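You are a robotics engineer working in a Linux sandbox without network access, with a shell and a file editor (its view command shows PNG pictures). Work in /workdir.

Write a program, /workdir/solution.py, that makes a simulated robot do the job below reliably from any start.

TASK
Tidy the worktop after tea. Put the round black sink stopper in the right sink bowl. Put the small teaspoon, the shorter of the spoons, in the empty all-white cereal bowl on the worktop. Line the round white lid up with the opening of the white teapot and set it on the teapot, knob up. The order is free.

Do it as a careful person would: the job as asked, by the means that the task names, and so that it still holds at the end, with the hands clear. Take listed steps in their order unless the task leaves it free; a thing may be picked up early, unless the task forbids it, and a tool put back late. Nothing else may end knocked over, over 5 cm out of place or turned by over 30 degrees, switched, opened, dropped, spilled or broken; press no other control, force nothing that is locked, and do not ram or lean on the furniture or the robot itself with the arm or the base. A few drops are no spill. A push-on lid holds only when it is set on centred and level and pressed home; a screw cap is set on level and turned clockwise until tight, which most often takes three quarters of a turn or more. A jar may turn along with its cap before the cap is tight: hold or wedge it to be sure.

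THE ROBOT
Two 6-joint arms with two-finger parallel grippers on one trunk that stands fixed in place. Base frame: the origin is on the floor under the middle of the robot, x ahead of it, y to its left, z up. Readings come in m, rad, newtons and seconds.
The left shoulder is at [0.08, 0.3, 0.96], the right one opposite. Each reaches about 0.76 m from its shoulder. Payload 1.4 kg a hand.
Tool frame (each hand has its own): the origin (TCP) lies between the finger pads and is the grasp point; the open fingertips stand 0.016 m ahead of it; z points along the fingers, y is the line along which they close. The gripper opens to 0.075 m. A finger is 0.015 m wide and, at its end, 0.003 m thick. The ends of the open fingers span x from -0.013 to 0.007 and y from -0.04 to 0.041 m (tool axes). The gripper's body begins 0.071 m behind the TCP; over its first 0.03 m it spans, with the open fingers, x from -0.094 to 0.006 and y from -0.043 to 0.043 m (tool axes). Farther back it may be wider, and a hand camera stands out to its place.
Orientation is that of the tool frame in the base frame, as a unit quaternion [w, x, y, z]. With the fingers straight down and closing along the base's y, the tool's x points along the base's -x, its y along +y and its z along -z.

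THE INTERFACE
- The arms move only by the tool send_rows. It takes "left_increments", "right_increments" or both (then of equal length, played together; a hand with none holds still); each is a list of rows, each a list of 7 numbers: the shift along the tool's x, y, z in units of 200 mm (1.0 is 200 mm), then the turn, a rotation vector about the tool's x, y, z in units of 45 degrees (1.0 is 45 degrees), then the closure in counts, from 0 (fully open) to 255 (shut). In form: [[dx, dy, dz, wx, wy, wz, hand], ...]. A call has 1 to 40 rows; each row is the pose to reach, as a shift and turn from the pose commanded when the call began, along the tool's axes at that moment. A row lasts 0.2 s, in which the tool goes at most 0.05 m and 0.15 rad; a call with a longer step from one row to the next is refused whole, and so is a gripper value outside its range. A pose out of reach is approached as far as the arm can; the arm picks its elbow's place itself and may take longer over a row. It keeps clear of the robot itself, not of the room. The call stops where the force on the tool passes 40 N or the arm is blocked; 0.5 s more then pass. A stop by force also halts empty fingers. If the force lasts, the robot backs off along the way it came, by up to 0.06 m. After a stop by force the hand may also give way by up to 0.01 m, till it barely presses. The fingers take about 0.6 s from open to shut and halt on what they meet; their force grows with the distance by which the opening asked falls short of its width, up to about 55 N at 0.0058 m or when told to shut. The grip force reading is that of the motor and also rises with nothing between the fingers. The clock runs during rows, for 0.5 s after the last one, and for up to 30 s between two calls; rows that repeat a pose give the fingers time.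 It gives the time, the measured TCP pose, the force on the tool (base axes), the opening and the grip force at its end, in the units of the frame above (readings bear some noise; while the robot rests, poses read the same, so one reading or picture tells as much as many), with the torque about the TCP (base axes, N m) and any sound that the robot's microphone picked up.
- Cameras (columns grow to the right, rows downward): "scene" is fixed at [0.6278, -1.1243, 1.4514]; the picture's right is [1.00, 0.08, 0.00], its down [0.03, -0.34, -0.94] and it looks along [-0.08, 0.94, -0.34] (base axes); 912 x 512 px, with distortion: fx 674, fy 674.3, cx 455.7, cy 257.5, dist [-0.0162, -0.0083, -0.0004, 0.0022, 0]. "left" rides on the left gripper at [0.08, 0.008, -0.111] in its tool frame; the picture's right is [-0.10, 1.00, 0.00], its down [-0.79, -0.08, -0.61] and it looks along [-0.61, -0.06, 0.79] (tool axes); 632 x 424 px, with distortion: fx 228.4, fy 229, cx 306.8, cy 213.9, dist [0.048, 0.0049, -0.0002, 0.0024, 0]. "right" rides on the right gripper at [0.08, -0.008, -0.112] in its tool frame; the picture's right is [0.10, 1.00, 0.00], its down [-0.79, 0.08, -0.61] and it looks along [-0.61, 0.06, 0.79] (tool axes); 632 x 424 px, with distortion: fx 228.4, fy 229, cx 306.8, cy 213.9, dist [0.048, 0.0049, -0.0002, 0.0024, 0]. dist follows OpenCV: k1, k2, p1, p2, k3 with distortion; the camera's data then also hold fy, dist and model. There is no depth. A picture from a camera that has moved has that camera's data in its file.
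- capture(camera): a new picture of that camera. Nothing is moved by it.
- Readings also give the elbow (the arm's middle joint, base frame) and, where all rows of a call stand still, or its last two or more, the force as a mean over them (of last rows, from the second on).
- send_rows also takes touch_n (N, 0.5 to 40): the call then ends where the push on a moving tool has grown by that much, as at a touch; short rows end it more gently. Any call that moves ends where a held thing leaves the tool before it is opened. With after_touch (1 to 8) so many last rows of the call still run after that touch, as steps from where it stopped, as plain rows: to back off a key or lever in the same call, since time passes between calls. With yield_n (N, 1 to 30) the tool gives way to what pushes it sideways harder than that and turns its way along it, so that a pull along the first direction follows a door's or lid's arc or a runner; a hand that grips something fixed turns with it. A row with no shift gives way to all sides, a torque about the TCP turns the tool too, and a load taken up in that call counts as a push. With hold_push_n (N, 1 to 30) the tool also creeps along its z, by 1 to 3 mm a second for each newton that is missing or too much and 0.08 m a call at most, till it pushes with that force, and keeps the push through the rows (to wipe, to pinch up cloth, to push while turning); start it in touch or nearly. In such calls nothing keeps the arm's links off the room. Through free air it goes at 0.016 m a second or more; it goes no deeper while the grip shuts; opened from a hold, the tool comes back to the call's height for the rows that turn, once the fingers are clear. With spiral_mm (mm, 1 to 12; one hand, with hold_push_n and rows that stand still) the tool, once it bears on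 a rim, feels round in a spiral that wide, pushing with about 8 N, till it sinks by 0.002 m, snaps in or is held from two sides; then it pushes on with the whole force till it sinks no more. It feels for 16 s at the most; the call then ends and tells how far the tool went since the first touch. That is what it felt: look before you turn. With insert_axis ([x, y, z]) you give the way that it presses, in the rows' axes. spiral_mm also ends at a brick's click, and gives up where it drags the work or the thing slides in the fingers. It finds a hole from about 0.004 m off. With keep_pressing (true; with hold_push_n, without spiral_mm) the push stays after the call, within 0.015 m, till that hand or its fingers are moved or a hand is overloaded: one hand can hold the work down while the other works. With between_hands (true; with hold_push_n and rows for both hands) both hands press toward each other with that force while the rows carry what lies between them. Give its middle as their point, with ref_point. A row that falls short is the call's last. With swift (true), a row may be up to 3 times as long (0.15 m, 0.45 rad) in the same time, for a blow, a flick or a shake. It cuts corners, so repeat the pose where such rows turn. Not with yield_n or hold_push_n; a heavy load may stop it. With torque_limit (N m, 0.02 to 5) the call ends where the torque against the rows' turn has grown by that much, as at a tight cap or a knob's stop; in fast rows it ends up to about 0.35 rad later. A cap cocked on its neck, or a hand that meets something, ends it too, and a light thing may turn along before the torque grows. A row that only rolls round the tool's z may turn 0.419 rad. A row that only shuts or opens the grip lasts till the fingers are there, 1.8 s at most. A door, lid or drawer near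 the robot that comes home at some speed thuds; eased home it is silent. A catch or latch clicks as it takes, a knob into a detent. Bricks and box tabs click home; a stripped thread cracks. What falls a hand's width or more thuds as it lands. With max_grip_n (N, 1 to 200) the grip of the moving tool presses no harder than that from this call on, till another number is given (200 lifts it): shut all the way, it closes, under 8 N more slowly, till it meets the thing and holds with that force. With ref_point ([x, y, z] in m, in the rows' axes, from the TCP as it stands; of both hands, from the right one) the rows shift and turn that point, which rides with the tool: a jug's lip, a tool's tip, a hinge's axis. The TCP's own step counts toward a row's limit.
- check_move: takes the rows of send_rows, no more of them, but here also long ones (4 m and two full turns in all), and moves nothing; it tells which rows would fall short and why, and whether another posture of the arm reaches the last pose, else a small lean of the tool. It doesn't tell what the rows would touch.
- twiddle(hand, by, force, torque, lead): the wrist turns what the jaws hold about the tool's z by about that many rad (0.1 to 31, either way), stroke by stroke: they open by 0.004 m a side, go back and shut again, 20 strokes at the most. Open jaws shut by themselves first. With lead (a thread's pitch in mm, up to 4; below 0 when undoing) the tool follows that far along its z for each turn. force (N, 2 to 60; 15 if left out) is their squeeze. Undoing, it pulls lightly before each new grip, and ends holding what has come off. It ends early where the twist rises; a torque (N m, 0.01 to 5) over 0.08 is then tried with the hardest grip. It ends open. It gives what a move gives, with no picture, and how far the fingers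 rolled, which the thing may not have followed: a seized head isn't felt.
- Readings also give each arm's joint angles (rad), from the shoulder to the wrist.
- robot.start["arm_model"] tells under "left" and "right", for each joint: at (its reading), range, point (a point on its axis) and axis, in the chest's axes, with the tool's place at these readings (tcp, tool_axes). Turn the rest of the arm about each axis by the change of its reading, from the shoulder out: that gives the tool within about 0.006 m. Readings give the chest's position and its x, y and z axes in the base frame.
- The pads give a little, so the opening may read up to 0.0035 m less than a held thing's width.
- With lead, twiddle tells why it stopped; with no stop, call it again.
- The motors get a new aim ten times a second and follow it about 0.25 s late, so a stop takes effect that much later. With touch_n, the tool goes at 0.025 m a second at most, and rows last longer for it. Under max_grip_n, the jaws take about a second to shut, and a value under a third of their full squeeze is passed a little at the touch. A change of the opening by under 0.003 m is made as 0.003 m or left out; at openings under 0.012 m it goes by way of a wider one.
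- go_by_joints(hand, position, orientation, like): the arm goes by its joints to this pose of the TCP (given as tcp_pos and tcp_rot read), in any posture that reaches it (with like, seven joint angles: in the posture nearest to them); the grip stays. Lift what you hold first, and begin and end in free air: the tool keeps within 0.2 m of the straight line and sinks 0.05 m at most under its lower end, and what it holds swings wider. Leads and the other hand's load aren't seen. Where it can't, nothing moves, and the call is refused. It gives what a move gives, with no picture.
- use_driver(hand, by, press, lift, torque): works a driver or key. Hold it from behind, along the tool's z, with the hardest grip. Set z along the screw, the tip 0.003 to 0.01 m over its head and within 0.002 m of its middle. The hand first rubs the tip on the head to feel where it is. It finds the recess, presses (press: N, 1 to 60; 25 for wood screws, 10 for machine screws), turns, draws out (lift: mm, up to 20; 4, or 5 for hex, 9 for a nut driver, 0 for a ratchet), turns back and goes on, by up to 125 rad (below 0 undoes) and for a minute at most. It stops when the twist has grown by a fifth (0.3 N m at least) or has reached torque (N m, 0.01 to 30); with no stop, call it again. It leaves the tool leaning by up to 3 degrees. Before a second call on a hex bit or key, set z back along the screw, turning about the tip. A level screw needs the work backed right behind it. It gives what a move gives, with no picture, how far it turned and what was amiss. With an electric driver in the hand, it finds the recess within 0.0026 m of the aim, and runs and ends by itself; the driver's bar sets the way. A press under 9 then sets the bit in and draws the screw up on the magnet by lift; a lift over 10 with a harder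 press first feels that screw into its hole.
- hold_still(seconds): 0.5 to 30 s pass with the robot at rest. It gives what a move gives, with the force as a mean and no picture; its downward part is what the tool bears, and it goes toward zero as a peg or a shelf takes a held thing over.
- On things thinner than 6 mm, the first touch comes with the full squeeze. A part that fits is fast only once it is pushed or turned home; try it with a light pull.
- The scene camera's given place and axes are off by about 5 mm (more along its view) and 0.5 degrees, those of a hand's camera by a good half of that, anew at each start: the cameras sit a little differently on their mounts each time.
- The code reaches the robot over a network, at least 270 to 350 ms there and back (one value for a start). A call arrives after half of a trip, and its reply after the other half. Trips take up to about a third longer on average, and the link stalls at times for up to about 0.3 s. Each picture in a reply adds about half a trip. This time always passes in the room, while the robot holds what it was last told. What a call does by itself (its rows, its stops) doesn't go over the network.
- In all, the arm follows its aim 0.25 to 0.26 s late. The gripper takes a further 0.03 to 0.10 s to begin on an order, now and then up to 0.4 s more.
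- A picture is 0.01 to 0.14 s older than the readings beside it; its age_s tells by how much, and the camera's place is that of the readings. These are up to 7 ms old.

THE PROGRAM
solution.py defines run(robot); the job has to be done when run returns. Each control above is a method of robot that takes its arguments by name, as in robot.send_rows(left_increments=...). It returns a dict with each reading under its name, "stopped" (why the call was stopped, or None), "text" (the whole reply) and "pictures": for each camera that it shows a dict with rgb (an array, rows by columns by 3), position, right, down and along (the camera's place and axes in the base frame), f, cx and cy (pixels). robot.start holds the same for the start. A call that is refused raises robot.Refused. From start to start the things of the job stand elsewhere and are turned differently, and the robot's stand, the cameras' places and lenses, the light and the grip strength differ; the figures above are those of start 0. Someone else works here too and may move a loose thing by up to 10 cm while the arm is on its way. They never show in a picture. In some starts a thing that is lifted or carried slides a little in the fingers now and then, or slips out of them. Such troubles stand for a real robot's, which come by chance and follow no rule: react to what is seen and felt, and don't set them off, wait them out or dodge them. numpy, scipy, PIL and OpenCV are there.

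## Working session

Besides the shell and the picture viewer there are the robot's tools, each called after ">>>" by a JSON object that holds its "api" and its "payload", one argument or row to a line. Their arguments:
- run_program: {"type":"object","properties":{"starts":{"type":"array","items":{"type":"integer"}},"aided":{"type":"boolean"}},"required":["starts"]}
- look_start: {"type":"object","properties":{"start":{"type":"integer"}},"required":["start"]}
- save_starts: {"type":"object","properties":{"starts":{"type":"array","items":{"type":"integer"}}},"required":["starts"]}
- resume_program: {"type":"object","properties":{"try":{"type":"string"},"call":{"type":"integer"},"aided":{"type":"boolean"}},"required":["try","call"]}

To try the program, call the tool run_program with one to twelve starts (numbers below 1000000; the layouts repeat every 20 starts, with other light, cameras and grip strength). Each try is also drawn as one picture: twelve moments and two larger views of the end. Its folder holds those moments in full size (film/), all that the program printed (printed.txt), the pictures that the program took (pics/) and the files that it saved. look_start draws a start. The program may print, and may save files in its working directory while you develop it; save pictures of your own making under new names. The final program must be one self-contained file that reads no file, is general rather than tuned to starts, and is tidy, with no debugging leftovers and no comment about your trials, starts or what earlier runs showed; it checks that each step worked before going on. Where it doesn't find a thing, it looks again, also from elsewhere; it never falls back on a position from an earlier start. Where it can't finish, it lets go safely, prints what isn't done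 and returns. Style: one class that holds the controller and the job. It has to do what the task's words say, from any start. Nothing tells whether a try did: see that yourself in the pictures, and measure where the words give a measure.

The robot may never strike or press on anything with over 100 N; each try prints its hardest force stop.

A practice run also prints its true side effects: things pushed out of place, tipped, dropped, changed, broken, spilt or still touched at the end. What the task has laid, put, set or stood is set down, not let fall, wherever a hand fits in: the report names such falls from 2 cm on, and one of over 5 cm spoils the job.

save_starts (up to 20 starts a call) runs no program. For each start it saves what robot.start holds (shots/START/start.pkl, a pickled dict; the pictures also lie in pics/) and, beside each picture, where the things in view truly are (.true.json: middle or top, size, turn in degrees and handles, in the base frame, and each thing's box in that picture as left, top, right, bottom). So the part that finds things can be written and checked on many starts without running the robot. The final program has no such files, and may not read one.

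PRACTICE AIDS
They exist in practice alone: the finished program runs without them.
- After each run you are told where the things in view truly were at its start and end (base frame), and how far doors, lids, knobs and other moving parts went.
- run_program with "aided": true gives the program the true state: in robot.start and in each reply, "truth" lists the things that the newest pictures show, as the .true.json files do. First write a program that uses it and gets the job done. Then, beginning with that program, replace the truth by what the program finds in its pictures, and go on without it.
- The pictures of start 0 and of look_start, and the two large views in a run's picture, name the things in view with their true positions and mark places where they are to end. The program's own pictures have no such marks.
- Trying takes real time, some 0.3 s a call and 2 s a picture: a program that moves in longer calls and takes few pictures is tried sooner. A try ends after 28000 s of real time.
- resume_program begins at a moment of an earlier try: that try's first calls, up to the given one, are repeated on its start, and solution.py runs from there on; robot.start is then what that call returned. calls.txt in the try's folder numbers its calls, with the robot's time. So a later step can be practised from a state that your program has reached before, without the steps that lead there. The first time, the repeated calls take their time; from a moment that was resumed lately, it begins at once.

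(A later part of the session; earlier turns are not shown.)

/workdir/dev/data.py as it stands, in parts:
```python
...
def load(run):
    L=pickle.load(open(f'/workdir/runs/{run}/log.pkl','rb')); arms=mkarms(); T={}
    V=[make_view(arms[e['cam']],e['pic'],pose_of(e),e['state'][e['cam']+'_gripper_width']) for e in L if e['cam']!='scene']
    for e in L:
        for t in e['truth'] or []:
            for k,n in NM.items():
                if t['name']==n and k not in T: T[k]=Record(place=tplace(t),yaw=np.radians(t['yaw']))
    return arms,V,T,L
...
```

```bash
cd /workdir; sed -n 760,1140p solution.py
```

```text
        for part in np.array_split(path - arm.offsets, (len(path) + 19) // 20):
            (pos, rot), (places, rots) = tool_pose(arm, arm.aim), tool_pose(arm, part)
            rows = np.c_[(places - pos) @ rot / 0.2, Rotation.from_matrix(rot.T @ rots).as_rotvec() / (np.pi / 4),
                         np.full(len(part), 255 * (1 - arm.opening / OPEN))]
            reply = self.robot.send_rows(**{f"{arm.name}_increments": rows.tolist()})
            self.reading.update(reply)
            arm.aim = part[-1]
            if reply["stopped"] or any("out of reach" in key for key in reply):
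                self.anchor(arm)
                if reply["stopped"] or abs(arm.aim + arm.offsets - path[-1]).max() > 0.08:
                    raise RuntimeError(reply["stopped"] or "a pose is out of reach")
                return

    def anchor(self, arm):
        """After a move that ended early, make the commanded pose known again by commanding it outright."""
        pose = {"position": self.reading[f"{arm.name}_tcp_pos"], "orientation": self.reading[f"{arm.name}_tcp_rot"]}
        arm.aim = self.joints(arm) - arm.offsets
        self.reading.update(self.robot.go_by_joints(hand=arm.name, like=self.reading[f"{arm.name}_joint angles"], **pose))

    def follow(self, arm, stations, pace=1.0):
        """Go through joint angles by straight stretches, at an even pace."""
        stations = np.vstack([arm.aim + arm.offsets, stations])
        dense = np.vstack([np.linspace(first, last, 30) for first, last in zip(stations, stations[1:])])
        pos, rot = tool_pose(arm, dense)
        steps = np.max([np.linalg.norm(np.diff(pos, axis=0), axis=1) / 0.03, np.linalg.norm(np.diff(rot, axis=0), axis=(1, 2)) / 0.16,
                        abs(np.diff(dense, axis=0)).max(1) / 0.1], 0)
        effort = np.r_[0, np.cumsum(steps + 1e-9)]
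        marks = np.r_[np.linspace(0, effort[-1], int(effort[-1] / pace) + 2)[1:], effort[-1], effort[-1]]
        self.play(arm, np.transpose([np.interp(marks, effort, column) for column in dense.T]))

    def rise(self, arm, height, pace=0.4):
        """Go straight up or down, as far as the arm reaches."""
        pos, rot = self.pose(arm)
        stations = solve_joints(arm, pos + np.linspace(0, height, 12)[:, None] * UP, rot)
        self.follow(arm, stations[:1 + np.cumprod(slack(arm, stations[1:]) > -0.05).sum()], pace)

    def nudge(self, arm, goal):
        """One slow small step that makes up for how far the joints trail their command."""
        now, aim = self.joints(arm), arm.aim + arm.offsets
        lag, way = np.clip(aim - now, -0.05, 0.05), np.sign(goal - now) * (abs(goal - now) > 0.004)
        lag += way * np.maximum(FRICTION - way * lag, 0)
        self.play(arm, aim + np.outer([.15, .5, .85, 1, 1], goal + lag - aim))

    def lower(self, arm, pos, rot):
        """Creep straight down to a pose, stopping early on what is in the way. Gives the height that is left."""
        left, stalls = self.pose(arm)[0][2] - pos[2], 0
        for _ in range(40):
            if left < 0.001 or stalls == 3:
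                break
            step = min(left, 0.0025 + left / 12)
            goal = solve_joints(arm, pos + (left - step) * UP, rot)
            if slack(arm, goal) < -0.07:
                break
            self.nudge(arm, goal)
            before, left = left, self.pose(arm)[0][2] - pos[2]
            stalls = stalls + 1 if before - left < 0.25 * step else 0
        return left

    def grip(self, arm, opening):
        arm.opening = opening
        self.play(arm, np.tile(arm.aim + arm.offsets, (2, 1)))

    # Planning

    def clearance(self, arm, joints, handled=None):
        """The gap between the arm and everything else. With a thing to be handled, the fingertips may come close.

        A load is kept over the worktop, and only the stopper may pass over the sink."""
        centres, radii = hull(arm, joints, GRIPS[handled].opening) if handled else hull(arm, joints, arm.opening, arm.load)
        other = self.arms[arm is self.arms[0]]
        other_centres, other_radii = hull(other, self.joints(other), other.opening)
        obstacles = [np.c_[other_centres, 0 * other_radii, other_radii + 0.025][::4]]
        obstacles += [rings(name, thing.place, thing.rot) for name, thing in {**self.things, **self.released}.items() if name != handled]
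        room = room_distance(centres, self.sink)
        if handled:
            room += np.maximum(0.034 - np.linalg.norm(centres - tool_pose(arm, joints)[0][..., None, :], axis=-1), 0)
        elif arm.load:
            footing = centres[..., -1, 0] - self.sink[0] - FRONT_EDGE
            if arm.load.name != "stopper":
                footing = np.minimum(footing, sink_distance(centres[..., -1, :], self.sink) - 0.02)
            room[..., -1] = np.minimum(room[..., -1], footing + 0.03)
        room[..., WRIST_BALL:] = np.minimum(room, box_distance(centres, *TRUNK))[..., WRIST_BALL:]
        return (np.minimum(room, ring_distance(centres, np.vstack(obstacles))) - radii).min(-1)

    def ease(self, arm, name, pos, rot, heights):
        """How freely the arm stands at each tool pose and straight above it, and how near it is; -inf where it can't.

        With the load already in hand, tighter poses will do than while the grasp is being chosen."""
        joints, leeway = solve_joints(arm, pos + np.array(heights)[:, None, None] * UP, rot), 0.25 if arm.load else 0
        free = np.minimum((slack(arm, joints).min(0) - 0.02) / 0.15, 1)
        good = free > -leeway
        free[good] = np.minimum(free[good], (self.clearance(arm, joints[:, good], name).min(0) - 0.004) / 0.016)
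        detour = np.linalg.norm(joints[-1] - self.joints(arm), axis=1)
        return np.where(free > -leeway, 2 * np.sign(free) * np.sqrt(abs(free)) - 0.1 * detour, -np.inf)

    def choose_berth(self, arm, load, berths):
        """The best tool pose for setting down a load, and its merit."""
        rot = berths.rot @ load.rot.T
        pos = berths.place - rot @ load.place
        merit = self.ease(arm, load.name, pos, rot, berths.heights) - berths.cost
        best = merit.argmax()
        return Record(arm=arm, pos=pos[best], rot=rot[best], merit=merit[best], height=berths.heights[-1])

    def choose_grasp(self, name, thing, berths):
        """The best arm and tool pose for taking a thing so that it can be set down at one of the berths, or None."""
        ways, options, best = grasps(name, thing), [], None
        for arm in self.arms:
            merit = self.ease(arm, name, ways.pos, ways.rot, [0, HOVER / 2, HOVER]) - ways.cost
            options += [Record(arm=arm, pos=pos, rot=rot, merit=own, height=HOVER)
                        for pos, rot, own in zip(ways.pos, ways.rot, merit) if own > -np.inf and -rot[2, 2] <= np.cos(berths.least_tilt)]
        for option in sorted(options, key=lambda option: -option.merit):
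            if best and option.merit + 1.7 < best.merit:
                break
            option.merit += self.choose_berth(option.arm, held(name, thing, option.pos, option.rot), berths).merit
            if option.merit > (best.merit if best else -np.inf):
                best = option
        return best

    def route(self, arm, goal):
        """Stations of a way to the given joint angles that keeps clear of everything and, if it can, a load upright."""
        ends = np.array([arm.aim + arm.offsets, goal])
        tight = self.clearance(arm, ends) - 0.003
        for margin, sway in ((0.03, 0.1), (0.018, 0.3), (0.018, 3), (0.008, 3)):
            nodes = ends[0] + self.random.choice([0, 0, .3, .5, .7, 1, 1], (3000, 1)) * (ends[1] - ends[0])
            nodes += self.random.normal(size=nodes.shape) * self.random.uniform(0.05, 0.45, (len(nodes), 1))
            raised = ends[:, None] + grid([0], [-.1, -.2, -.3, -.45, -.6], [0], [0, .15, .3, .5], [0], [0])
            nodes = np.vstack([ends, *raised, nodes])
            tilt = np.arccos(tool_pose(arm, nodes)[1][:, 2] @ arm.load.rot[:, 2] * 0.9999) if arm.load else np.zeros(len(nodes))
            nodes = nodes[(slack(arm, nodes) > 0) & (tilt < tilt[:2].max() + sway)][:600]
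            nodes = np.vstack([ends, nodes[self.clearance(arm, nodes) > margin][:140]])
            lengths = np.linalg.norm((nodes[:, None] - nodes) * [2, 2, 1.5, 1, .7, .5], axis=-1) + 0.1
            cleared = set()
            for _ in range(400):
                before, way = dijkstra(lengths, indices=1, return_predecessors=True)[1], [0]
                while before[way[-1]] >= 0:
                    way.append(before[way[-1]])
                if len(way) == 1:
                    break
                for i, j in set(zip(way, way[1:])) - cleared:
                    path = np.linspace(nodes[i], nodes[j], int(lengths[i, j] / 0.04) + 2)
                    needed = np.minimum(margin, (tight + 0.05 * np.linalg.norm(path[:, None] - ends, axis=-1)).min(1))
                    if (self.clearance(arm, path) < needed).any():
                        lengths[i, j] = lengths[j, i] = np.inf
                        break
                    cleared.add((i, j))
                else:
                    return nodes[way[1:]]
        raise RuntimeError("there is no clear way for the arm")

    def travel(self, arm, goal):
        """Take the arm to the given joint angles, with the other arm out of the way."""
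        other = self.arms[arm is self.arms[0]]
        if slack(arm, goal) < -0.05:
            raise RuntimeError("a pose is out of reach")
        if not other.parked:
            self.park(other)
        for station in self.route(arm, goal):
            self.follow(arm, station, 0.7 if arm.load else 1)

    def park(self, arm):
        for station in self.route(arm, mirrored(arm, PARKED) + arm.offsets):
            self.follow(arm, station)
        arm.parked = True

    # Looking

    def picture(self, arm):
        reply = self.robot.capture(camera=arm.name)
        self.reading.update(reply)
        arm.view = make_view(arm, reply["pictures"][arm.name], self.read_pose(arm), self.width(arm))
        return arm.view

    def sight(self, view, name, place):
        """The mask of a picture in which a thing near a place may show: free of the gripper, its load and nearer things."""
        nearer = [solid(other, thing.place) for other, thing in self.things.items() if other != name and other in PROFILES
                  and (place is None or np.linalg.norm(thing.place - view.pos) < np.linalg.norm(place - view.pos))]
        load = view.arm.load
        if load:
            balls = balls_of(load.name, load.place, load.rot)
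            nearer.append(view.tcp + (balls[:, None, :3] + balls[:, None, 3:] * np.r_[np.eye(3), -np.eye(3)]).reshape(-1, 3) @ view.tool.T)
        return open_part(view, nearer)

    def worktop(self, name, gap=0.0, margin=0.015):
        """The places where a thing could be, so far clear of the others and of the front edge. Only the spoon fits under them."""
        places = self.sink + grid(np.arange(FRONT_EDGE + margin, .17, .008), np.arange(-.74, .25, .008), [0])
        places = places[abs(room_distance(places + 0.03 * UP, self.sink) - 0.03) < 0.001]
        others = [rings(other, thing.place, thing.rot) for other, thing in self.things.items() if other not in (name, "spoon")]
        distance = ring_distance(places + 0.03 * UP, np.vstack(others + [np.empty((0, 5))]))
        return places[distance > gap + (-0.01 if name == "spoon" else 0.025)]

    def look_round(self, swing):
        """Pictures of the worktop from both hands, with their lookouts swung a little to one side."""
        views = []
        for arm in self.arms:
            move = self.follow if self.sink is None else self.travel
            for joints in SURVEY + swing * np.array([1, 0, 0, 1, 1, 1]):
                move(arm, mirrored(arm, joints) + arm.offsets)
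                views.append(self.picture(arm))
            move(arm, mirrored(arm, PARKED) + arm.offsets)
            arm.parked = True
        return views

    def locate(self, name, views):
        """Note a thing's pose where several pictures agree on it."""
        masks, places = [self.sight(view, name, None) for view in views], self.worktop(name)
        if name == "spoon":
            spoon = detect_spoon(views, masks, places)
            if spoon.quality > 0.16:
                self.things[name] = spoon
            return
        fits = agreed([fit for view, mask in zip(views, masks) if (fit := detect(name, view, mask, places, 0.008))])
        if len(fits) > 1:
            x, y, _ = np.median([fit.place for fit in fits], 0)
            self.things[name] = Record(place=np.array([x, y, TOP]), rot=direction(name, fits))

    def survey(self):
        """Look round with both hands, find the sink and the things, and calibrate the arms on them."""
        for arm in self.arms:
            pos = self.pose(arm)[0]
            if pos[2] < 1:
                self.follow(arm, solve_joints(arm, np.array([pos[0] - 0.02, pos[1], 1]), attitude(0, 0.1)))
        views, sightings = [], []
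        for swing in (0, 0.1, -0.1):
            views += self.look_round(swing)
            for arm in self.arms:
                find_mount(arm, [view for view in views if view.arm is arm])
            for view in views[-2 * len(SURVEY):]:
                place_camera(view)
                sightings += first_sightings(view)
            groups = sort_out(sightings)
            if len(groups) == 5:
                break
        if "sink" not in groups or len(groups) < 3:
            raise RuntimeError("the sink and the things on the worktop were not found")
        places = calibrate(self.arms, sum(groups.values(), []))
        for span, step in ((0.03, 0.006), (0.012, 0.004)):
            self.things = {name: Record(place=place, rot=UPRIGHT) for name, place in places.items() if name != "sink"}
            sightings = []
            for view in views:
                for name, place in places.items():
                    mask = self.sight(view, name, None if name == "sink" else place)
                    fit = detect("worktop" if name == "sink" else name, view, mask, around(place, span, step), step, turn=0.02)
                    if fit:
                        fit.key = name
                        sightings.append(fit)
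            places.update(calibrate(self.arms, sightings))
        self.sink = places.pop("sink")
        for name, place in places.items():
            self.things[name] = Record(place=place, rot=direction(name, [fit for fit in sightings if fit.key == name]))
        self.locate("spoon", views)

    def viewpoint(self, arm, name, thing, near, tried):
        """Joint angles near the given ones at which the camera has a thing in full sight, close by and away from places tried."""
        others = {key: other for key, other in self.things.items() if key != name}
        view, balls = Record(**{**vars(arm.view), "opening": self.width(arm)}), balls_of(name, thing.place, thing.rot)
        middle, mask = balls[:, :3].mean(0), self.sight(view, name, view.pos)
        outline = balls[:, :3] + (balls[:, 3:] + 0.012) * unit(balls[:, :3] - middle)
        best = np.array([near, mirrored(arm, PARKED)])
        for spread in (0.5, 0.3, 0.15, 0.08):
            joints = self.random.choice(best, 2500) + spread * self.random.normal(size=(2500, 6)) * [.5, .7, .7, 1, 1, 1]
            joints = np.vstack([best, joints])
            joints = joints[slack(arm, joints) > 0.03]
            pos, rot = tool_pose(arm, joints)
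            eyes = pos + rot @ view.seat
            seen = sample(mask, project(view, view.tcp + (outline - pos[:, None]) @ rot @ view.tool.T)) > screened(outline, eyes, others)
            cost = (0.6 * np.linalg.norm(joints - near, axis=1) + 8 * np.maximum(STEEPNESS[name] - unit(eyes - middle)[:, 2], 0)
                    + 8 * (1 - seen.mean(1)) + 10 * np.maximum(np.linalg.norm(eyes - middle, axis=1) - 0.2, 0)
                    + 20 * sum(np.maximum(0.12 - np.linalg.norm(eyes - eye, axis=1), 0) for eye in tried))
            order = np.argsort(cost)[:800]
            cost = cost[order] + 500 * np.maximum(0.03 - self.clearance(arm, joints[order]), 0)
            best = joints[order[np.argsort(cost)[:25]]]
        if self.clearance(arm, best[0]) < 0.02:
            raise RuntimeError(f"there is no room to look at the {name}")
        return best[0]

    def spot(self, name, view, places, step):
        """A thing's pose among the given places, going by one picture; or None."""
        mask = self.sight(view, name, None if name == "spoon" else places.mean(0))
        if name == "spoon":
            spoon = detect_spoon([view], [mask], places)
            return spoon if spoon.quality > QUALITY[name] and plain(view, spoon.place) else None
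        fit = detect(name, view, mask, places, step)
        if name == "stopper":
            dish = pinpoint("dish", view, mask, np.r_[fit.place[:2], TOP] if fit else places.mean(0))
            fit = dish if dish and dish.quality > 0.55 else fit
        if fit and fit.quality > QUALITY[name] and abs(fit.place[2] - TOP) < 0.015:
            ray = unit(fit.place - view.pos)
            return Record(place=fit.place + 0.5 * ray * ray[2] * (TOP - fit.place[2]), rot=direction(name, [fit]), quality=fit.quality)

    def look(self, arm, wanted):
        """Take a picture, place the wanted thing anew and note any other that has moved. Tells whether the wanted one shows."""
        view, seen = self.picture(arm), False
        for name, thing in list(self.things.items()):
            pixels = project(view, balls_of(name, thing.place, thing.rot)[:, :3])
            if name != wanted and not (plain(view, thing.place) and sample(self.sight(view, name, thing.place), pixels).mean() > 0.9):
                continue
            found = self.spot(name, view, around(thing.place, 0.02, 0.005), 0.005)
            if not found or found.quality < 0.75:
                places = self.worktop(name)
                places = places[plain(view, places) & (np.linalg.norm(places - thing.place, axis=1) < 0.14)]
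                rival = self.spot(name, view, places, 0.007) if len(places) else None
                found = rival if rival and (not found or rival.quality > found.quality + 0.03) else found
            if found and (name == wanted or (np.linalg.norm(found.place - thing.place) > 0.02 and found.quality > QUALITY[name] + 0.15)):
                if name == "teapot":
                    found.rot = thing.rot
                self.things[name] = found
                seen = seen or name == wanted
        return seen

    def known(self, name):
        """A thing's pose, after looking round for it if need be."""
        for _ in range(2):
            if name not in self.things:
                self.locate(name, self.look_round(self.random.uniform(-0.1, 0.1)))
        if name not in self.things:
            raise RuntimeError(f"the {name} was not found")
        return self.things[name]

    def find(self, name, arm=None, near=None):
        """Look at a thing from close by until it shows where it is expected. After three misses, look round for it."""
        tried = []
        for _ in range(8):
            thing = self.known(name)
            looker = arm or self.arms[int(thing.place[1] > 0)]
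            self.travel(looker, self.viewpoint(looker, name, thing, self.joints(looker) if near is None else near, tried))
            if not self.look(looker, name):
                tried.append(looker.view.pos)
                if len(tried) % 3 == 0:
                    del self.things[name]
            elif np.linalg.norm(self.things[name].place - thing.place) < 0.02:
                return
        raise RuntimeError(f"the {name} does not show clearly")

    def unmoved(self, arm, name):
        """Take a last look at a thing, unless that has misled before. Tells whether it keeps its pose, as far as can be seen."""
        def alike(one, other):
            agreement = one.rot[:, 0] @ other.rot[:, 0]
            return np.linalg.norm(one.place - other.place) < 0.012 and (agreement if name == "spoon" else abs(agreement)) > 0.96

        before = self.things[name]
        if name in self.doubted and alike(self.doubted.pop(name), before):
            return True
        self.look(arm, name)
        if not alike(self.things[name], before):
            self.doubted[name] = before
        return name not in self.doubted

    # Handling

    def holding(self, arm, name):
        """Whether the shut fingers stand as far apart as they do on a thing."""
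        low, high = GRIPS[name].widths
        return low < self.width(arm) < high

    def carried(self, arm):
        """The pose of the load in the room."""
        pos, rot = self.pose(arm)
        return Record(place=pos + rot @ arm.load.place, rot=rot @ arm.load.rot)

    def hover(self, stop):
        """Take an arm to just above a grasp or a berth."""
        self.travel(stop.arm, solve_joints(stop.arm, stop.pos + stop.height * UP, stop.rot))

    def reach_for(self, name, berths):
        """Bring a hand over a thing, going by fresh pictures. Gives the grasp."""
        for _ in range(5):
            planned = self.choose_grasp(name, self.known(name), berths)
            if not planned:
                self.find(name)
            elif not perched(self.things[name]):
                self.find(name, planned.arm, solve_joints(planned.arm, planned.pos + 0.06 * UP, planned.rot))
            thing = self.things[name]
            grasp = self.choose_grasp(name, thing, berths)
            if not grasp:
                raise RuntimeError(f"the {name} is out of reach")
            if planned and grasp.arm is planned.arm:
                self.grip(grasp.arm, GRIPS[name].opening)
                self.hover(grasp)
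                if name == "lid" or self.unmoved(grasp.arm, name):
                    grasp.pos = grasp.pos + self.things[name].place - thing.place
                    return grasp
```

```bash
cd /workdir; sed -n 1140,1521p solution.py
```

```text
                    return grasp
                self.grip(grasp.arm, OPEN)
        raise RuntimeError(f"the {name} does not keep its place")

    def take(self, name, berths):
        """Pick a thing up so that it can be set down at one of the berths. Gives the arm that holds it."""
        grasp = self.reach_for(name, berths)
        arm = grasp.arm
        if self.lower(arm, grasp.pos, grasp.rot) > 0.008:
            raise RuntimeError(f"the fingers met something above the {name}")
        self.grip(arm, 0)
        if not self.holding(arm, name):
            self.released[name] = self.things.pop(name)
            self.grip(arm, GRIPS[name].opening)
            raise RuntimeError(f"the fingers missed the {name}")
        arm.load = held(name, self.things.pop(name), *self.pose(arm))
        arm.load.origin = grasp
        self.rise(arm, HOVER, 0.25)
        if not self.holding(arm, name):
            raise RuntimeError(f"the {name} slipped out of the fingers")
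        return arm

    def berth(self, arm, berths):
        """The best of the berths for the load in hand."""
        berth = self.choose_berth(arm, arm.load, berths)
        if berth.merit == -np.inf:
            raise RuntimeError(f"the place for the {arm.load.name} is out of reach")
        return berth

    def aim_at(self, arm, name, berths_of):
        """With the load in hand, look at the thing that is to take it. Gives the berth."""
        berth = self.choose_berth(arm, arm.load, berths_of(self.known(name).place))
        self.find(name, arm, solve_joints(arm, berth.pos + (berth.height + 0.03) * UP, berth.rot) if berth.merit > -np.inf else None)
        return self.berth(arm, berths_of(self.things[name].place))

    def let_go(self, arm, height):
        """Open the fingers, note where the load was left, and draw the hand straight up."""
        name = arm.load.name
        self.released[name], arm.load = self.carried(arm), None
        self.grip(arm, GRIPS[name].opening)
        self.rise(arm, height)
        self.grip(arm, OPEN)

    def put(self, berth, beyond):
        """Lower the load until it is borne, going at most so far beyond its berth, and let go of it."""
        self.hover(berth)
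        self.lower(berth.arm, berth.pos - beyond * UP, berth.rot)
        self.let_go(berth.arm, berth.height)

    def take_back(self, name):
        """Count a thing that has left the fingers as lying on the worktop again."""
        self.things[name] = flat(self.released.pop(name))

    def recover(self):
        """After a mishap: note where a load was lost, draw the hand up, and put back what it still holds."""
        for arm in self.arms:
            if arm.load and not self.holding(arm, arm.load.name):
                self.released[arm.load.name], arm.load = self.carried(arm), None
                self.grip(arm, 0.02)
            if arm.opening < OPEN:
                if self.pose(arm)[0][2] < TOP + 0.2:
                    self.rise(arm, HOVER)
                if arm.load:
                    self.put(arm.load.origin, 0.006)
                self.grip(arm, OPEN)

    def confirm(self, arm, name, thing, shows):
        """Whether some picture of a thing passes a test, looking from other places if the first one doesn't."""
        tried = []
        for _ in range(3):
            self.travel(arm, self.viewpoint(arm, name, thing, self.joints(arm), tried))
            if shows(self.picture(arm)):
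                return True
            tried.append(arm.view.pos)
        return False

    # Sliding

    def relocate(self, name, thing):
        """Note a thing's new pose, and take along what has been put in it or on it."""
        for load in self.released.values():
            if np.linalg.norm((load.place - self.things[name].place)[:2]) < 0.06:
                load.place = load.place + thing.place - self.things[name].place
        self.things[name] = thing

    def choose_pinch(self, name, stations):
        """The best arm and tool poses for dragging a thing through poses, the first of which is its present one; or None."""
        options = []
        for arm, (ahead, turn, cost) in ((arm, pinch) for arm in self.arms for pinch in PINCHES[name]):
            ways, merit = [], np.inf
            for thing in stations[::-1]:
                self.relocate(name, thing)
                ways.insert(0, grasps(name, Record(place=thing.place + ahead * thing.rot[:, 0], rot=thing.rot @ about(2, turn))))
                merit = np.minimum(merit, self.ease(arm, name, ways[0].pos, ways[0].rot, [0, HOVER]) - ways[0].cost / 3 - cost)
            pos, rot = (np.array([vars(way)[field][merit.argmax()] for way in ways]) for field in ("pos", "rot"))
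            options.append(Record(arm=arm, pos=pos[0], rot=rot[0], merit=merit.max(), height=HOVER,
                                  path=solve_joints(arm, pos + 0.004 * UP, rot)))
        return max((option for option in options if option.merit > -np.inf), key=lambda option: option.merit, default=None)

    def drag(self, name, pinch, stations):
        """Pinch a thing, slide it over the worktop through poses, note how far the fingers have brought it, and let go of it."""
        arm, opening = pinch.arm, max(GRIPS[name].opening, 0.044)
        self.grip(arm, opening)
        self.hover(pinch)
        if self.lower(arm, pinch.pos, pinch.rot) > 0.008:
            raise RuntimeError(f"the fingers met something above the {name}")
        try:
            self.grip(arm, 0)
            if self.width(arm) > 0.0007:
                self.follow(arm, pinch.path, 0.2)
            if self.width(arm) <= 0.0007:
                raise RuntimeError(f"the fingers have no hold of the {name}")
        finally:
            self.relocate(name, stations[np.linalg.norm(pinch.path - self.joints(arm), axis=1).argmin()])
            self.grip(arm, opening)
        self.recover()

    def slide(self, name, places):
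        """Slide the bowl by its rim, or the teapot by its spout or handle, to the first of some places with a free way.

        Notes where the thing stood at first, and tells whether there was a way."""
        def room(way):
            gaps = ring_distance(way[:, None] + balls[:, :3], np.vstack(others + [np.empty((0, 5))])) - balls[:, 3]
            return min(gaps.min(), sink_distance(way, self.sink).min() - 0.045)

        thing, balls = self.things[name], balls_of(name, 0, self.things[name].rot)
        others = [rings(key, other.place, other.rot) for key, other in self.things.items() if key != name]
        needed = min(room(np.array([thing.place, self.homes.get(name, thing.place)])) - 0.002, 0.01)
        for way in (np.linspace(thing.place, place, 5) for place in places):
            stations = [Record(place=place, rot=thing.rot) for place in way]
            if room(way) > needed and (pinch := self.choose_pinch(name, stations)):
                self.homes.setdefault(name, thing.place)
                self.drag(name, pinch, stations)
                return True
        return False

    def span(self, places):
        """How far places are from the nearer arm's base."""
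        return np.min([np.linalg.norm((places - arm.base)[..., :2], axis=-1) for arm in self.arms], 0)

    def make_way(self):
        """Slide the bowl aside if it stands between the teapot and the robot."""
        def apart(places):
            return np.linalg.norm((places[..., None, :] - lane)[..., :2], axis=-1).min(-1)

        lane = self.things["teapot"].place + grid(np.arange(-0.16, 0.01, 0.02), [0], [0])
        if apart(self.known("bowl").place) < 0.15:
            self.find("bowl")
            places = around(self.things["bowl"].place, 0.09, 0.015)
            self.slide("bowl", sorted(places[apart(places) > 0.17], key=lambda place: np.linalg.norm(place - self.things["bowl"].place)))
            self.find("bowl")

    def draw_nearer(self, name, suits=lambda: True):
        """Slide the bowl or the teapot toward the robot, to a place that suits, if there is a way.

        The teapot goes lengthwise if it can, lest it swing round. Only a look round shows how it is turned."""
        def look_afresh():
            if name == "teapot":
                self.locate(name, self.look_round(self.random.uniform(-0.1, 0.1)))
            self.find(name)
            return self.things[name]

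        def would_suit(place):
            self.things[name] = Record(place=place, rot=thing.rot)
            verdict, self.things[name] = suits(), thing
            return verdict

        thing = look_afresh()
        if self.span(thing.place) < NEAR[name] and suits():
            return
        places = around(thing.place, 0.15, 0.015)
        places = places[(self.span(places) < NEAR[name]) & (np.linalg.norm(places - thing.place, axis=1) > 0.025)]
        effort = np.linalg.norm((places - thing.place) @ thing.rot * [1, 4 if name == "teapot" else 1, 1], axis=1)
        if self.slide(name, filter(would_suit, places[np.argsort(effort)[:40]])):
            if self.span(look_afresh().place) > FARTHEST[name]:
                raise RuntimeError(f"the {name} has not come near enough")
        elif name == "teapot":
            self.make_way()

    def put_back(self, name):
        """If a thing has been slid away, slide it back to where it stood."""
        for _ in range(4):
            if name not in self.homes or np.linalg.norm((self.known(name).place - self.homes[name])[:2]) < 0.03:
                return
            self.attempt(self.recover, lambda: self.slide(name, [self.homes[name]]))
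        raise RuntimeError(f"the {name} does not slide back")

    # The job

    def bring_stopper(self):
        """Take the stopper by its fin and set it on the sink's floor."""
        berths = sink_berths(self.sink)
        self.put(self.berth(self.take("stopper", berths), berths), 0.03)

    def check_stopper(self):
        """See that the stopper lies on the sink's floor."""
        def shows(view):
            return pinpoint("dish", view, open_part(view), stopper.place, turn=0.03, spans=(0.03, 0.03, 0.01))

        x, y, _ = self.released["stopper"].place
        stopper = Record(place=np.array([x, y, SINK_FLOOR]), rot=UPRIGHT)
        if room_distance(np.array([x, y, TOP]), self.sink) < 0.001 or not self.confirm(self.arms[1], "stopper", stopper, shows):
            self.take_back("stopper")
            raise RuntimeError("the stopper does not show in the sink")

    def draw_out_spoon(self, berths):
        """Drag the spoon over the worktop to a pose from which it can be taken to the bowl."""
        spoon, places = self.things["spoon"], self.worktop("spoon", 0.1, 0.07)
        places = places[np.argsort(np.linalg.norm(places - spoon.place, axis=1))]
        for place, turn in ((places[rank], turn) for rank in (0, 20, 60, 120) for turn in (0, 0.5, -0.5, 1, -1)):
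            stations = [Record(place=spoon.place + share * (place - spoon.place), rot=spoon.rot @ about(2, part * turn))
                        for share, part in ((0, 0), (0.5, 0), (1, 0), (1, 0.5), (1, 1))]
            grasp = self.choose_grasp("spoon", stations[-1], berths)
            if grasp and grasp.merit > 0 and (pinch := self.choose_pinch("spoon", stations)):
                return self.drag("spoon", pinch, stations)
        raise RuntimeError("the spoon is out of reach")

    def bring_spoon(self):
        """Take the spoon by its neck and stand it in the bowl, head down."""
        if not self.choose_grasp("spoon", self.known("spoon"), bowl_berths(self.known("bowl").place)):
            self.find("spoon")
            if self.span(self.things["bowl"].place) > FARTHEST["bowl"]:
                self.draw_nearer("bowl")
        berths = bowl_berths(self.things["bowl"].place)
        if not self.choose_grasp("spoon", self.things["spoon"], berths):
            self.draw_out_spoon(berths)
        arm = self.take("spoon", berths)
        for _ in range(4):
            berth = self.aim_at(arm, "bowl", bowl_berths)
            self.hover(berth)
            if self.unmoved(arm, "bowl"):
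                return self.put(berth, 0.004)
        raise RuntimeError("the bowl does not keep its place")

    def check_spoon(self):
        """See that the spoon's head lies on the bowl's floor."""
        def shows(view):
            fit = self.spot("bowl", view, around(bowl.place, 0.02, 0.005), 0.005)
            return fit and filled(view, fit.place)

        bowl, arm = self.known("bowl"), self.arms[0]
        if np.linalg.norm((self.released["spoon"].place - bowl.place)[:2]) < 0.12:
            self.find("bowl", arm, self.joints(arm))
            bowl = self.things["bowl"]
            if filled(arm.view, bowl.place) or self.confirm(arm, "bowl", bowl, shows):
                return
        self.take_back("spoon")
        raise RuntimeError("the spoon does not show in the bowl")

    def lid_stand(self):
        """From where the lid can be taken to the teapot: as it stands, or else by the front edge, where the hand can lie flatter."""
        lid, berths = self.known("lid"), teapot_berths(self.known("teapot").place)
        places = self.worktop("lid", 0.055, 0.055)
        places = sorted(places[places[:, 0] == places[0, 0]][::4], key=lambda place: np.linalg.norm(place - lid.place))
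        stands = ([] if perched(lid) else [lid]) + [Record(place=place, rot=UPRIGHT) for place in places]
        return next((stand for stand in stands if self.choose_grasp("lid", stand, berths)), None)

    def prepare_lid(self):
        """Move the teapot, the lid or both if the lid can't be taken to the teapot as they stand."""
        if not perched(self.known("lid")):
            if self.lid_stand() is not self.things["lid"]:
                self.find("lid")
            if not self.lid_stand() or self.span(self.things["teapot"].place) > FARTHEST["teapot"]:
                self.draw_nearer("teapot", self.lid_stand)
        stand = self.lid_stand()
        if not stand:
            raise RuntimeError("the teapot is out of reach")
        if stand is not self.things["lid"]:
            berths = level_berths(stand.place)
            self.put(self.berth(self.take("lid", berths), berths), 0.008)
            self.take_back("lid")

    def measure_lid(self, arm, view):
        """Note how the lid sits in the fingers, going by its underside. Tells whether that shows."""
        lid, mask = self.carried(arm), open_part(view, [solid("teapot", self.things["teapot"].place)])
        fit = pinpoint("underside", view, mask, lid.place - 0.004 * UP, lid.rot, 0.1, (0.012, 0.012, 0.012))
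        if fit and fit.quality > 0.5:
            arm.load.place, arm.load.rot = (fit.place - view.tcp) @ view.tool, view.tool.T @ fit.rot
            return True
        return False

    def see_opening(self, view):
        """The teapot's open rim in a picture, or None."""
        rim = pinpoint("rim", view, self.sight(view, "teapot", view.pos), self.things["teapot"].place)
        return rim if rim and rim.quality > 0.5 else None

    def peep(self, berth, extra):
        """A picture from a little behind a berth on the teapot, with the camera just above the rim or so much higher."""
        heading = np.arctan2(berth.rot[1, 2], berth.rot[0, 2])
        rot = attitude(heading, PEEP_TILT - 5.5 * extra)
        height = TOP + PEEP_HEIGHT + extra - (rot @ berth.arm.view.seat)[2]
        for back in np.arange(0.05, 0.16, 0.015):
            joints = solve_joints(berth.arm, np.r_[(berth.pos - back * level(heading))[:2], height], rot)
            if slack(berth.arm, joints) > 0.05:
                break
        self.travel(berth.arm, joints)
        return self.picture(berth.arm)

    def line_up(self, arm):
        """Measure the teapot's rim and the lid in one picture, and hold the lid over the opening. Gives the berth."""
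        for extra in (0, 0.015, 0.03):
            berth = self.berth(arm, teapot_berths(self.things["teapot"].place))
            view = self.peep(berth, extra)
            self.measure_lid(arm, view)
            if rim := self.see_opening(view):
                break
            self.aim_at(arm, "teapot", teapot_berths)
        else:
            raise RuntimeError("the teapot's opening does not show")
        self.things["teapot"].place, berths = rim.place, teapot_berths(rim.place)
        berths.cost = 10 * np.linalg.norm(berths.rot @ arm.load.rot.T - berth.rot, axis=(1, 2))
        self.lid_berth = berth = self.berth(arm, berths)
        self.hover(berth)
        if not self.measure_lid(arm, self.picture(arm)):
            raise RuntimeError("the lid has turned in the fingers")
        berth.pos = berths.place[0] - berth.rot @ arm.load.place
        return berth

    def bring_lid(self):
        """Take the lid by its knob and lower it into the opening. It is let go only once it has sunk to its seat."""
        self.prepare_lid()
        arm = self.take("lid", teapot_berths(self.things["teapot"].place))
        for allowance in (0.003, 0.004, 0.005, 0.005):
            berth = self.line_up(arm)
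            stop = self.lower(arm, berth.pos - 0.01 * UP, berth.rot) - 0.01
            if -0.007 < stop < allowance:
                return self.let_go(arm, berth.height)
            self.rise(arm, berth.height - stop)
        raise RuntimeError("the lid does not go into the teapot's opening")

    def check_lid(self):
        """See that the lid sits centred and level on the teapot."""
        seat = self.known("teapot").place + LID_SEAT * UP
        if self.lid_berth and np.linalg.norm((self.released["lid"].place - seat)[:2]) < 0.06:
            for extra in (0, 0.015):
                view = self.peep(self.lid_berth, extra)
                seam = pinpoint("seam", view, open_part(view), seat, turn=0.1)
                centred = seam and seam.quality > 0.68 and np.linalg.norm((seam.place - seat) * [1, 1, 3]) < 0.012
                if centred and seam.rot[2, 2] > np.cos(np.radians(3)):
                    return
            if not self.see_opening(view):
                del self.released["lid"]
                self.things["lid"] = Record(place=seat + 0.002 * UP + 0.006 * self.lid_berth.rot[:, 2] * [1, 1, 0], rot=UPRIGHT)
                raise RuntimeError("the lid sits askew on the teapot")
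        self.take_back("lid")
        raise RuntimeError("the lid is not on the teapot yet")

    def attempt(self, *steps):
        """Do steps in turn, and tell whether they worked."""
        try:
            for step in steps:
                step()
        except (RuntimeError, self.robot.Refused) as trouble:
            print(f"Trouble: {trouble}.")
            return False
        return True

    def tidy(self, name, bring, check):
        """Bring a thing to its place and see that it is there, trying again after a mishap. Tells whether it is there."""
        for _ in range(9):
            if name not in self.released:
                self.attempt(self.recover, bring)
            if self.attempt(self.recover) and name in self.released and self.attempt(check):
                return True
        return False

    def run(self):
        jobs = {"the stopper is not in the sink": ("stopper", self.bring_stopper, self.check_stopper),
                "the teaspoon is not in the bowl": ("spoon", self.bring_spoon, self.check_spoon),
                "the lid is not on the teapot": ("lid", self.bring_lid, self.check_lid)}
        left = list(jobs)
        if self.attempt(self.survey):
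            left = [fault for fault, job in jobs.items() if not self.tidy(*job)]
            left += [f"the {name} is out of place" for name in ("teapot", "bowl") if not self.attempt(lambda: self.put_back(name))]
            self.attempt(self.recover)
            for arm in self.arms:
                self.attempt(lambda: self.park(arm))
        print(f"Not done: {'; '.join(left)}." if left else "Done.")


def run(robot):
    Tidier(robot).run()
```

```bash
cd /workdir/runs; python - <<'E'
import glob,json,cv2,numpy as np
for s in (10245,10123):
    d=f'040_start{s}'
    fs=sorted(glob.glob(d+'/pics/*.png'))
    print(s,len(fs))
    for f in fs:
        j=json.load(open(f[:-3]+'json'))
        print('  ',f.split('/')[-1],np.round(j['position'],3))
E
ls 040_start10245/film; cmp /workdir/solution.py 040_start10245/solution.py && cmp /workdir/solution.py 039_start9000/solution.py && echo same-file; grep -n "open(\|import \|truth\|np.load\|imwrite" /workdir/solution.py
```

```text
10245 32
   000_left.png [0.237 0.55  0.999]
   000_right.png [ 0.227 -0.308  0.996]
   000_scene.png [ 0.916 -0.679  1.22 ]
   005_right.png [ 0.18 -0.27  1.19]
   009_right.png [ 0.449 -0.235  1.262]
   013_right.png [ 0.309 -0.188  1.152]
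   017_right.png [ 0.401 -0.098  1.254]
   022_left.png [0.176 0.274 1.19 ]
   026_left.png [0.447 0.236 1.26 ]
   030_left.png [0.308 0.188 1.15 ]
   034_left.png [0.399 0.099 1.253]
   040_left.png [0.335 0.319 1.075]
   042_left.png [0.331 0.329 1.077]
   046_left.png [0.316 0.352 1.052]
   082_left.png [0.572 0.333 0.866]
   087_right.png [ 0.362 -0.196  1.066]
   091_right.png [ 0.304 -0.142  0.945]
   110_right.png [ 0.342 -0.204  1.08 ]
   113_right.png [ 0.289 -0.138  0.944]
   133_right.png [ 0.38  -0.174  1.082]
   135_right.png [ 0.321 -0.207  1.084]
   138_right.png [ 0.268 -0.134  0.944]
   159_right.png [ 0.303 -0.183  1.083]
   162_right.png [ 0.259 -0.14   0.945]
   178_right.png [ 0.525 -0.302  1.136]
   181_right.png [ 0.5   -0.304  1.065]
   204_right.png [ 0.504 -0.295  1.153]
   208_right.png [ 0.279 -0.108  1.052]
   227_right.png [ 0.266 -0.07   1.054]
   244_right.png [ 0.539 -0.102  1.071]
   246_right.png [ 0.589 -0.08   1.023]
   257_right.png [ 0.543 -0.101  1.068]
10123 24
   000_left.png [0.226 0.309 1.144]
   000_right.png [ 0.158 -0.469  1.146]
   000_scene.png [0.508 0.867 1.27 ]
   002_right.png [ 0.176 -0.273  1.189]
   006_right.png [ 0.448 -0.237  1.262]
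   010_right.png [ 0.309 -0.189  1.153]
   014_right.png [ 0.399 -0.1    1.255]
   020_left.png [0.176 0.274 1.188]
   024_left.png [0.448 0.237 1.261]
   028_left.png [0.309 0.19  1.15 ]
   032_left.png [0.399 0.1   1.253]
   039_left.png [0.386 0.324 1.093]
   043_left.png [0.384 0.323 1.079]
   084_left.png [0.566 0.314 0.862]
   089_right.png [ 0.402 -0.324  1.065]
   092_right.png [ 0.382 -0.329  1.041]
   109_right.png [ 0.551 -0.416  1.151]
   111_right.png [ 0.508 -0.398  1.038]
   133_right.png [ 0.512 -0.405  1.112]
   136_right.png [ 0.317 -0.041  1.052]
   159_right.png [ 0.278 -0.016  1.05 ]
   179_right.png [ 0.543 -0.15   1.07 ]
   181_right.png [ 0.596 -0.131  1.025]
   194_right.png [ 0.55  -0.148  1.066]
00_0s.png
01_27s.png
02_49s.png
03_92s.png
04_116s.png
05_141s.png
06_177s.png
07_215s.png
08_271s.png
09_338s.png
10_397s.png
11_473s.png
same-file
7:from types import SimpleNamespace as Record
9:import cv2
10:import numpy as np
11:from scipy.optimize import least_squares
12:from scipy.sparse.csgraph import dijkstra
13:from scipy.spatial.transform import Rotation
```

```bash
cd /workdir/runs; python - <<'E'
import cv2,numpy as np
names=[('040_start10245',n) for n in ('087','110','133','135','159','208','227')]+[('040_start10123',n) for n in ('136','159')]
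ims=[]
for d,n in names:
    im=cv2.resize(cv2.imread(f'{d}/pics/{n}_right.png'),(426,286)); cv2.putText(im,d[9:]+' '+n,(4,16),0,.55,(0,255,255),2); ims.append(im)
cv2.imwrite('/workdir/dev/m2.png',np.vstack([np.hstack(ims[i:i+3]) for i in range(0,9,3)]))
E
```

```text
(no output)
```

View /workdir/dev/m2.png

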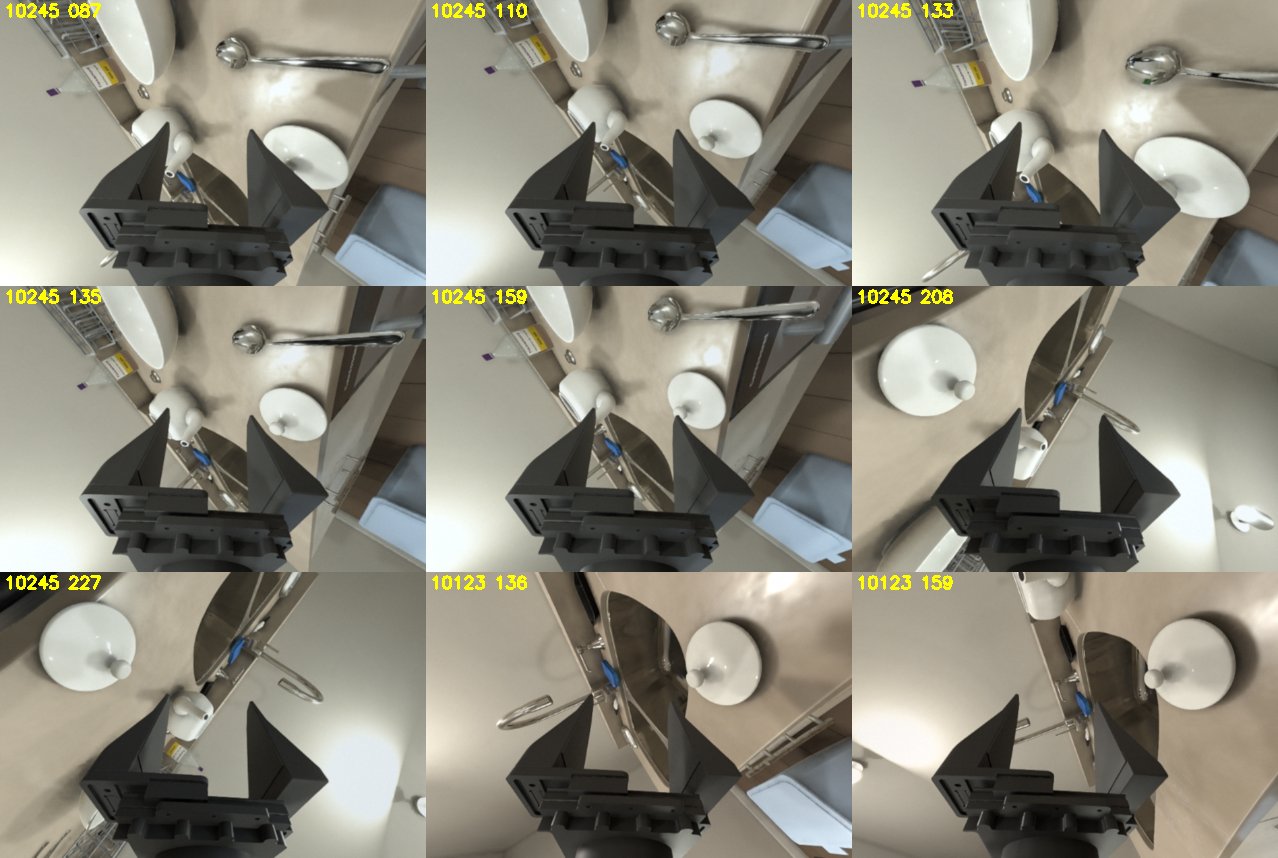

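```bash
cd /workdir/runs; for f in $(grep -l "left the tool\|slipped\|missed" 0[1-4]*/printed.txt); do d=$(dirname $f); s=${d##*start}; echo "== $d layout $((s%20))"; grep -h "Trouble" $f | sed 's/; the commanded pose.*//' | cut -c1-110; done; echo
```

```text
== 012_start0 layout 0
== 016_start6 layout 6
== 017_start4 layout 4
Trouble: stopped in row 9 (right hand): the held thing left the tool
Trouble: the lid does not show on the teapot.
Trouble: the lid is out of reach.
== 018_start8 layout 8
Trouble: stopped in row 11 (right hand): the held thing left the tool
Trouble: the lid does not show on the teapot.
Trouble: the lid does not show on the teapot.
Trouble: the lid was not found.
Trouble: the lid was not found.
Trouble: the lid was not found.
== 020_start6 layout 6
Trouble: stopped in row 12 (right hand): the held thing left the tool
Trouble: the spoon does not show in the bowl.
Trouble: the spoon was not found.
Trouble: the spoon was not found.
Trouble: the spoon was not found.
Trouble: a pose is out of reach.
Trouble: the spoon was not found.
Trouble: stopped in row 5 (right hand): the held thing left the tool
Trouble: the lid is not on the teapot yet.
Trouble: the lid has turned in the fingers.
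Trouble: the lid is not on the teapot yet.
== 021_start6 layout 6
Trouble: stopped in row 10 (right hand): the held thing left the tool
Trouble: the spoon does not show in the bowl.
Trouble: the spoon is out of reach.
== 023_start16 layout 16
Trouble: stopped in row 6 (right hand): the held thing left the tool
Trouble: the spoon does not show in the bowl.
Trouble: stopped in row 7 (right hand): the held thing left the tool
Trouble: the spoon does not show in the bowl.
== 024_start309 layout 9
Trouble: stopped in row 6 (left hand): the held thing left the tool
Trouble: the lid is not on the teapot yet.
== 025_start372 layout 12
Trouble: stopped in row 8 (left hand): the held thing left the tool
Trouble: the lid is not on the teapot yet.
Trouble: the lid is out of reach.
== 026_start1178 layout 18
Trouble: stopped in row 6 (right hand): the held thing left the tool
Trouble: the spoon does not show in the bowl.
== 027_start2147 layout 7
Trouble: stopped in row 5 (right hand): the held thing left the tool
Trouble: the spoon does not show in the bowl.
== 027_start2211 layout 11
Trouble: stopped in row 9 (right hand): the held thing left the tool
Trouble: the lid is not on the teapot yet.
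Trouble: stopped in row 5 (right hand): the held thing left the tool
Trouble: the lid is not on the teapot yet.
Trouble: stopped in row 8 (right hand): the held thing left the tool
Trouble: the lid is not on the teapot yet.
== 028_start3006 layout 6
Trouble: stopped in row 6 (right hand): the held thing left the tool
Trouble: the lid is not on the teapot yet.
Trouble: stopped in row 8 (right hand): the held thing left the tool
Trouble: the lid is not on the teapot yet.
== 028_start3030 layout 10
Trouble: stopped in row 7 (right hand): the held thing left the tool
Trouble: the lid is not on the teapot yet.
Trouble: stopped in row 4 (right hand): the held thing left the tool
Trouble: the lid is not on the teapot yet.
Trouble: the place for the lid is out of reach.
Trouble: the lid is not on the teapot yet.
Trouble: the place for the lid is out of reach.
Trouble: the lid is not on the teapot yet.
Trouble: the teapot is out of reach.
Trouble: the teapot is out of reach.
Trouble: the teapot is out of reach.
Trouble: the teapot is out of reach.
Trouble: the teapot is out of reach.
== 030_start4022 layout 2
Trouble: there is no way to slide the bowl.
Trouble: stopped in row 8 (right hand): the held thing left the tool
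Trouble: the lid is not on the teapot yet.
== 032_start3030 layout 10
Trouble: stopped in row 10 (right hand): the held thing left the tool
Trouble: the lid is not on the teapot yet.
== 033_start5000 layout 0
Trouble: stopped in row 11 (right hand): the held thing left the tool
Trouble: the lid is not on the teapot yet.
== 033_start5042 layout 2
Trouble: stopped in row 9 (right hand): the held thing left the tool
Trouble: the spoon does not show in the bowl.
== 033_start5063 layout 3
Trouble: stopped in row 5 (right hand): the held thing left the tool
Trouble: the lid is not on the teapot yet.
== 033_start5189 layout 9
Trouble: stopped in row 8 (left hand): the held thing left the tool
Trouble: the lid is not on the teapot yet.
== 037_start4040 layout 0
Trouble: stopped in row 10 (right hand): the held thing left the tool
Trouble: the spoon does not show in the bowl.
Trouble: the teapot was not found.
Trouble: the teapot was not found.
== 040_start10123 layout 3
Trouble: stopped in row 9 (right hand): the held thing left the tool
Trouble: the lid is not on the teapot yet.
== 040_start10245 layout 5
Trouble: stopped in row 10 (right hand): the held thing left the tool
Trouble: the spoon does not show in the bowl.
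Trouble: stopped in row 7 (right hand): the held thing left the tool
Trouble: the spoon does not show in the bowl.
Trouble: stopped in row 8 (right hand): the held thing left the tool
Trouble: the spoon does not show in the bowl.
Trouble: stopped in row 10 (right hand): the held thing left the tool
Trouble: the lid is not on the teapot yet.
```

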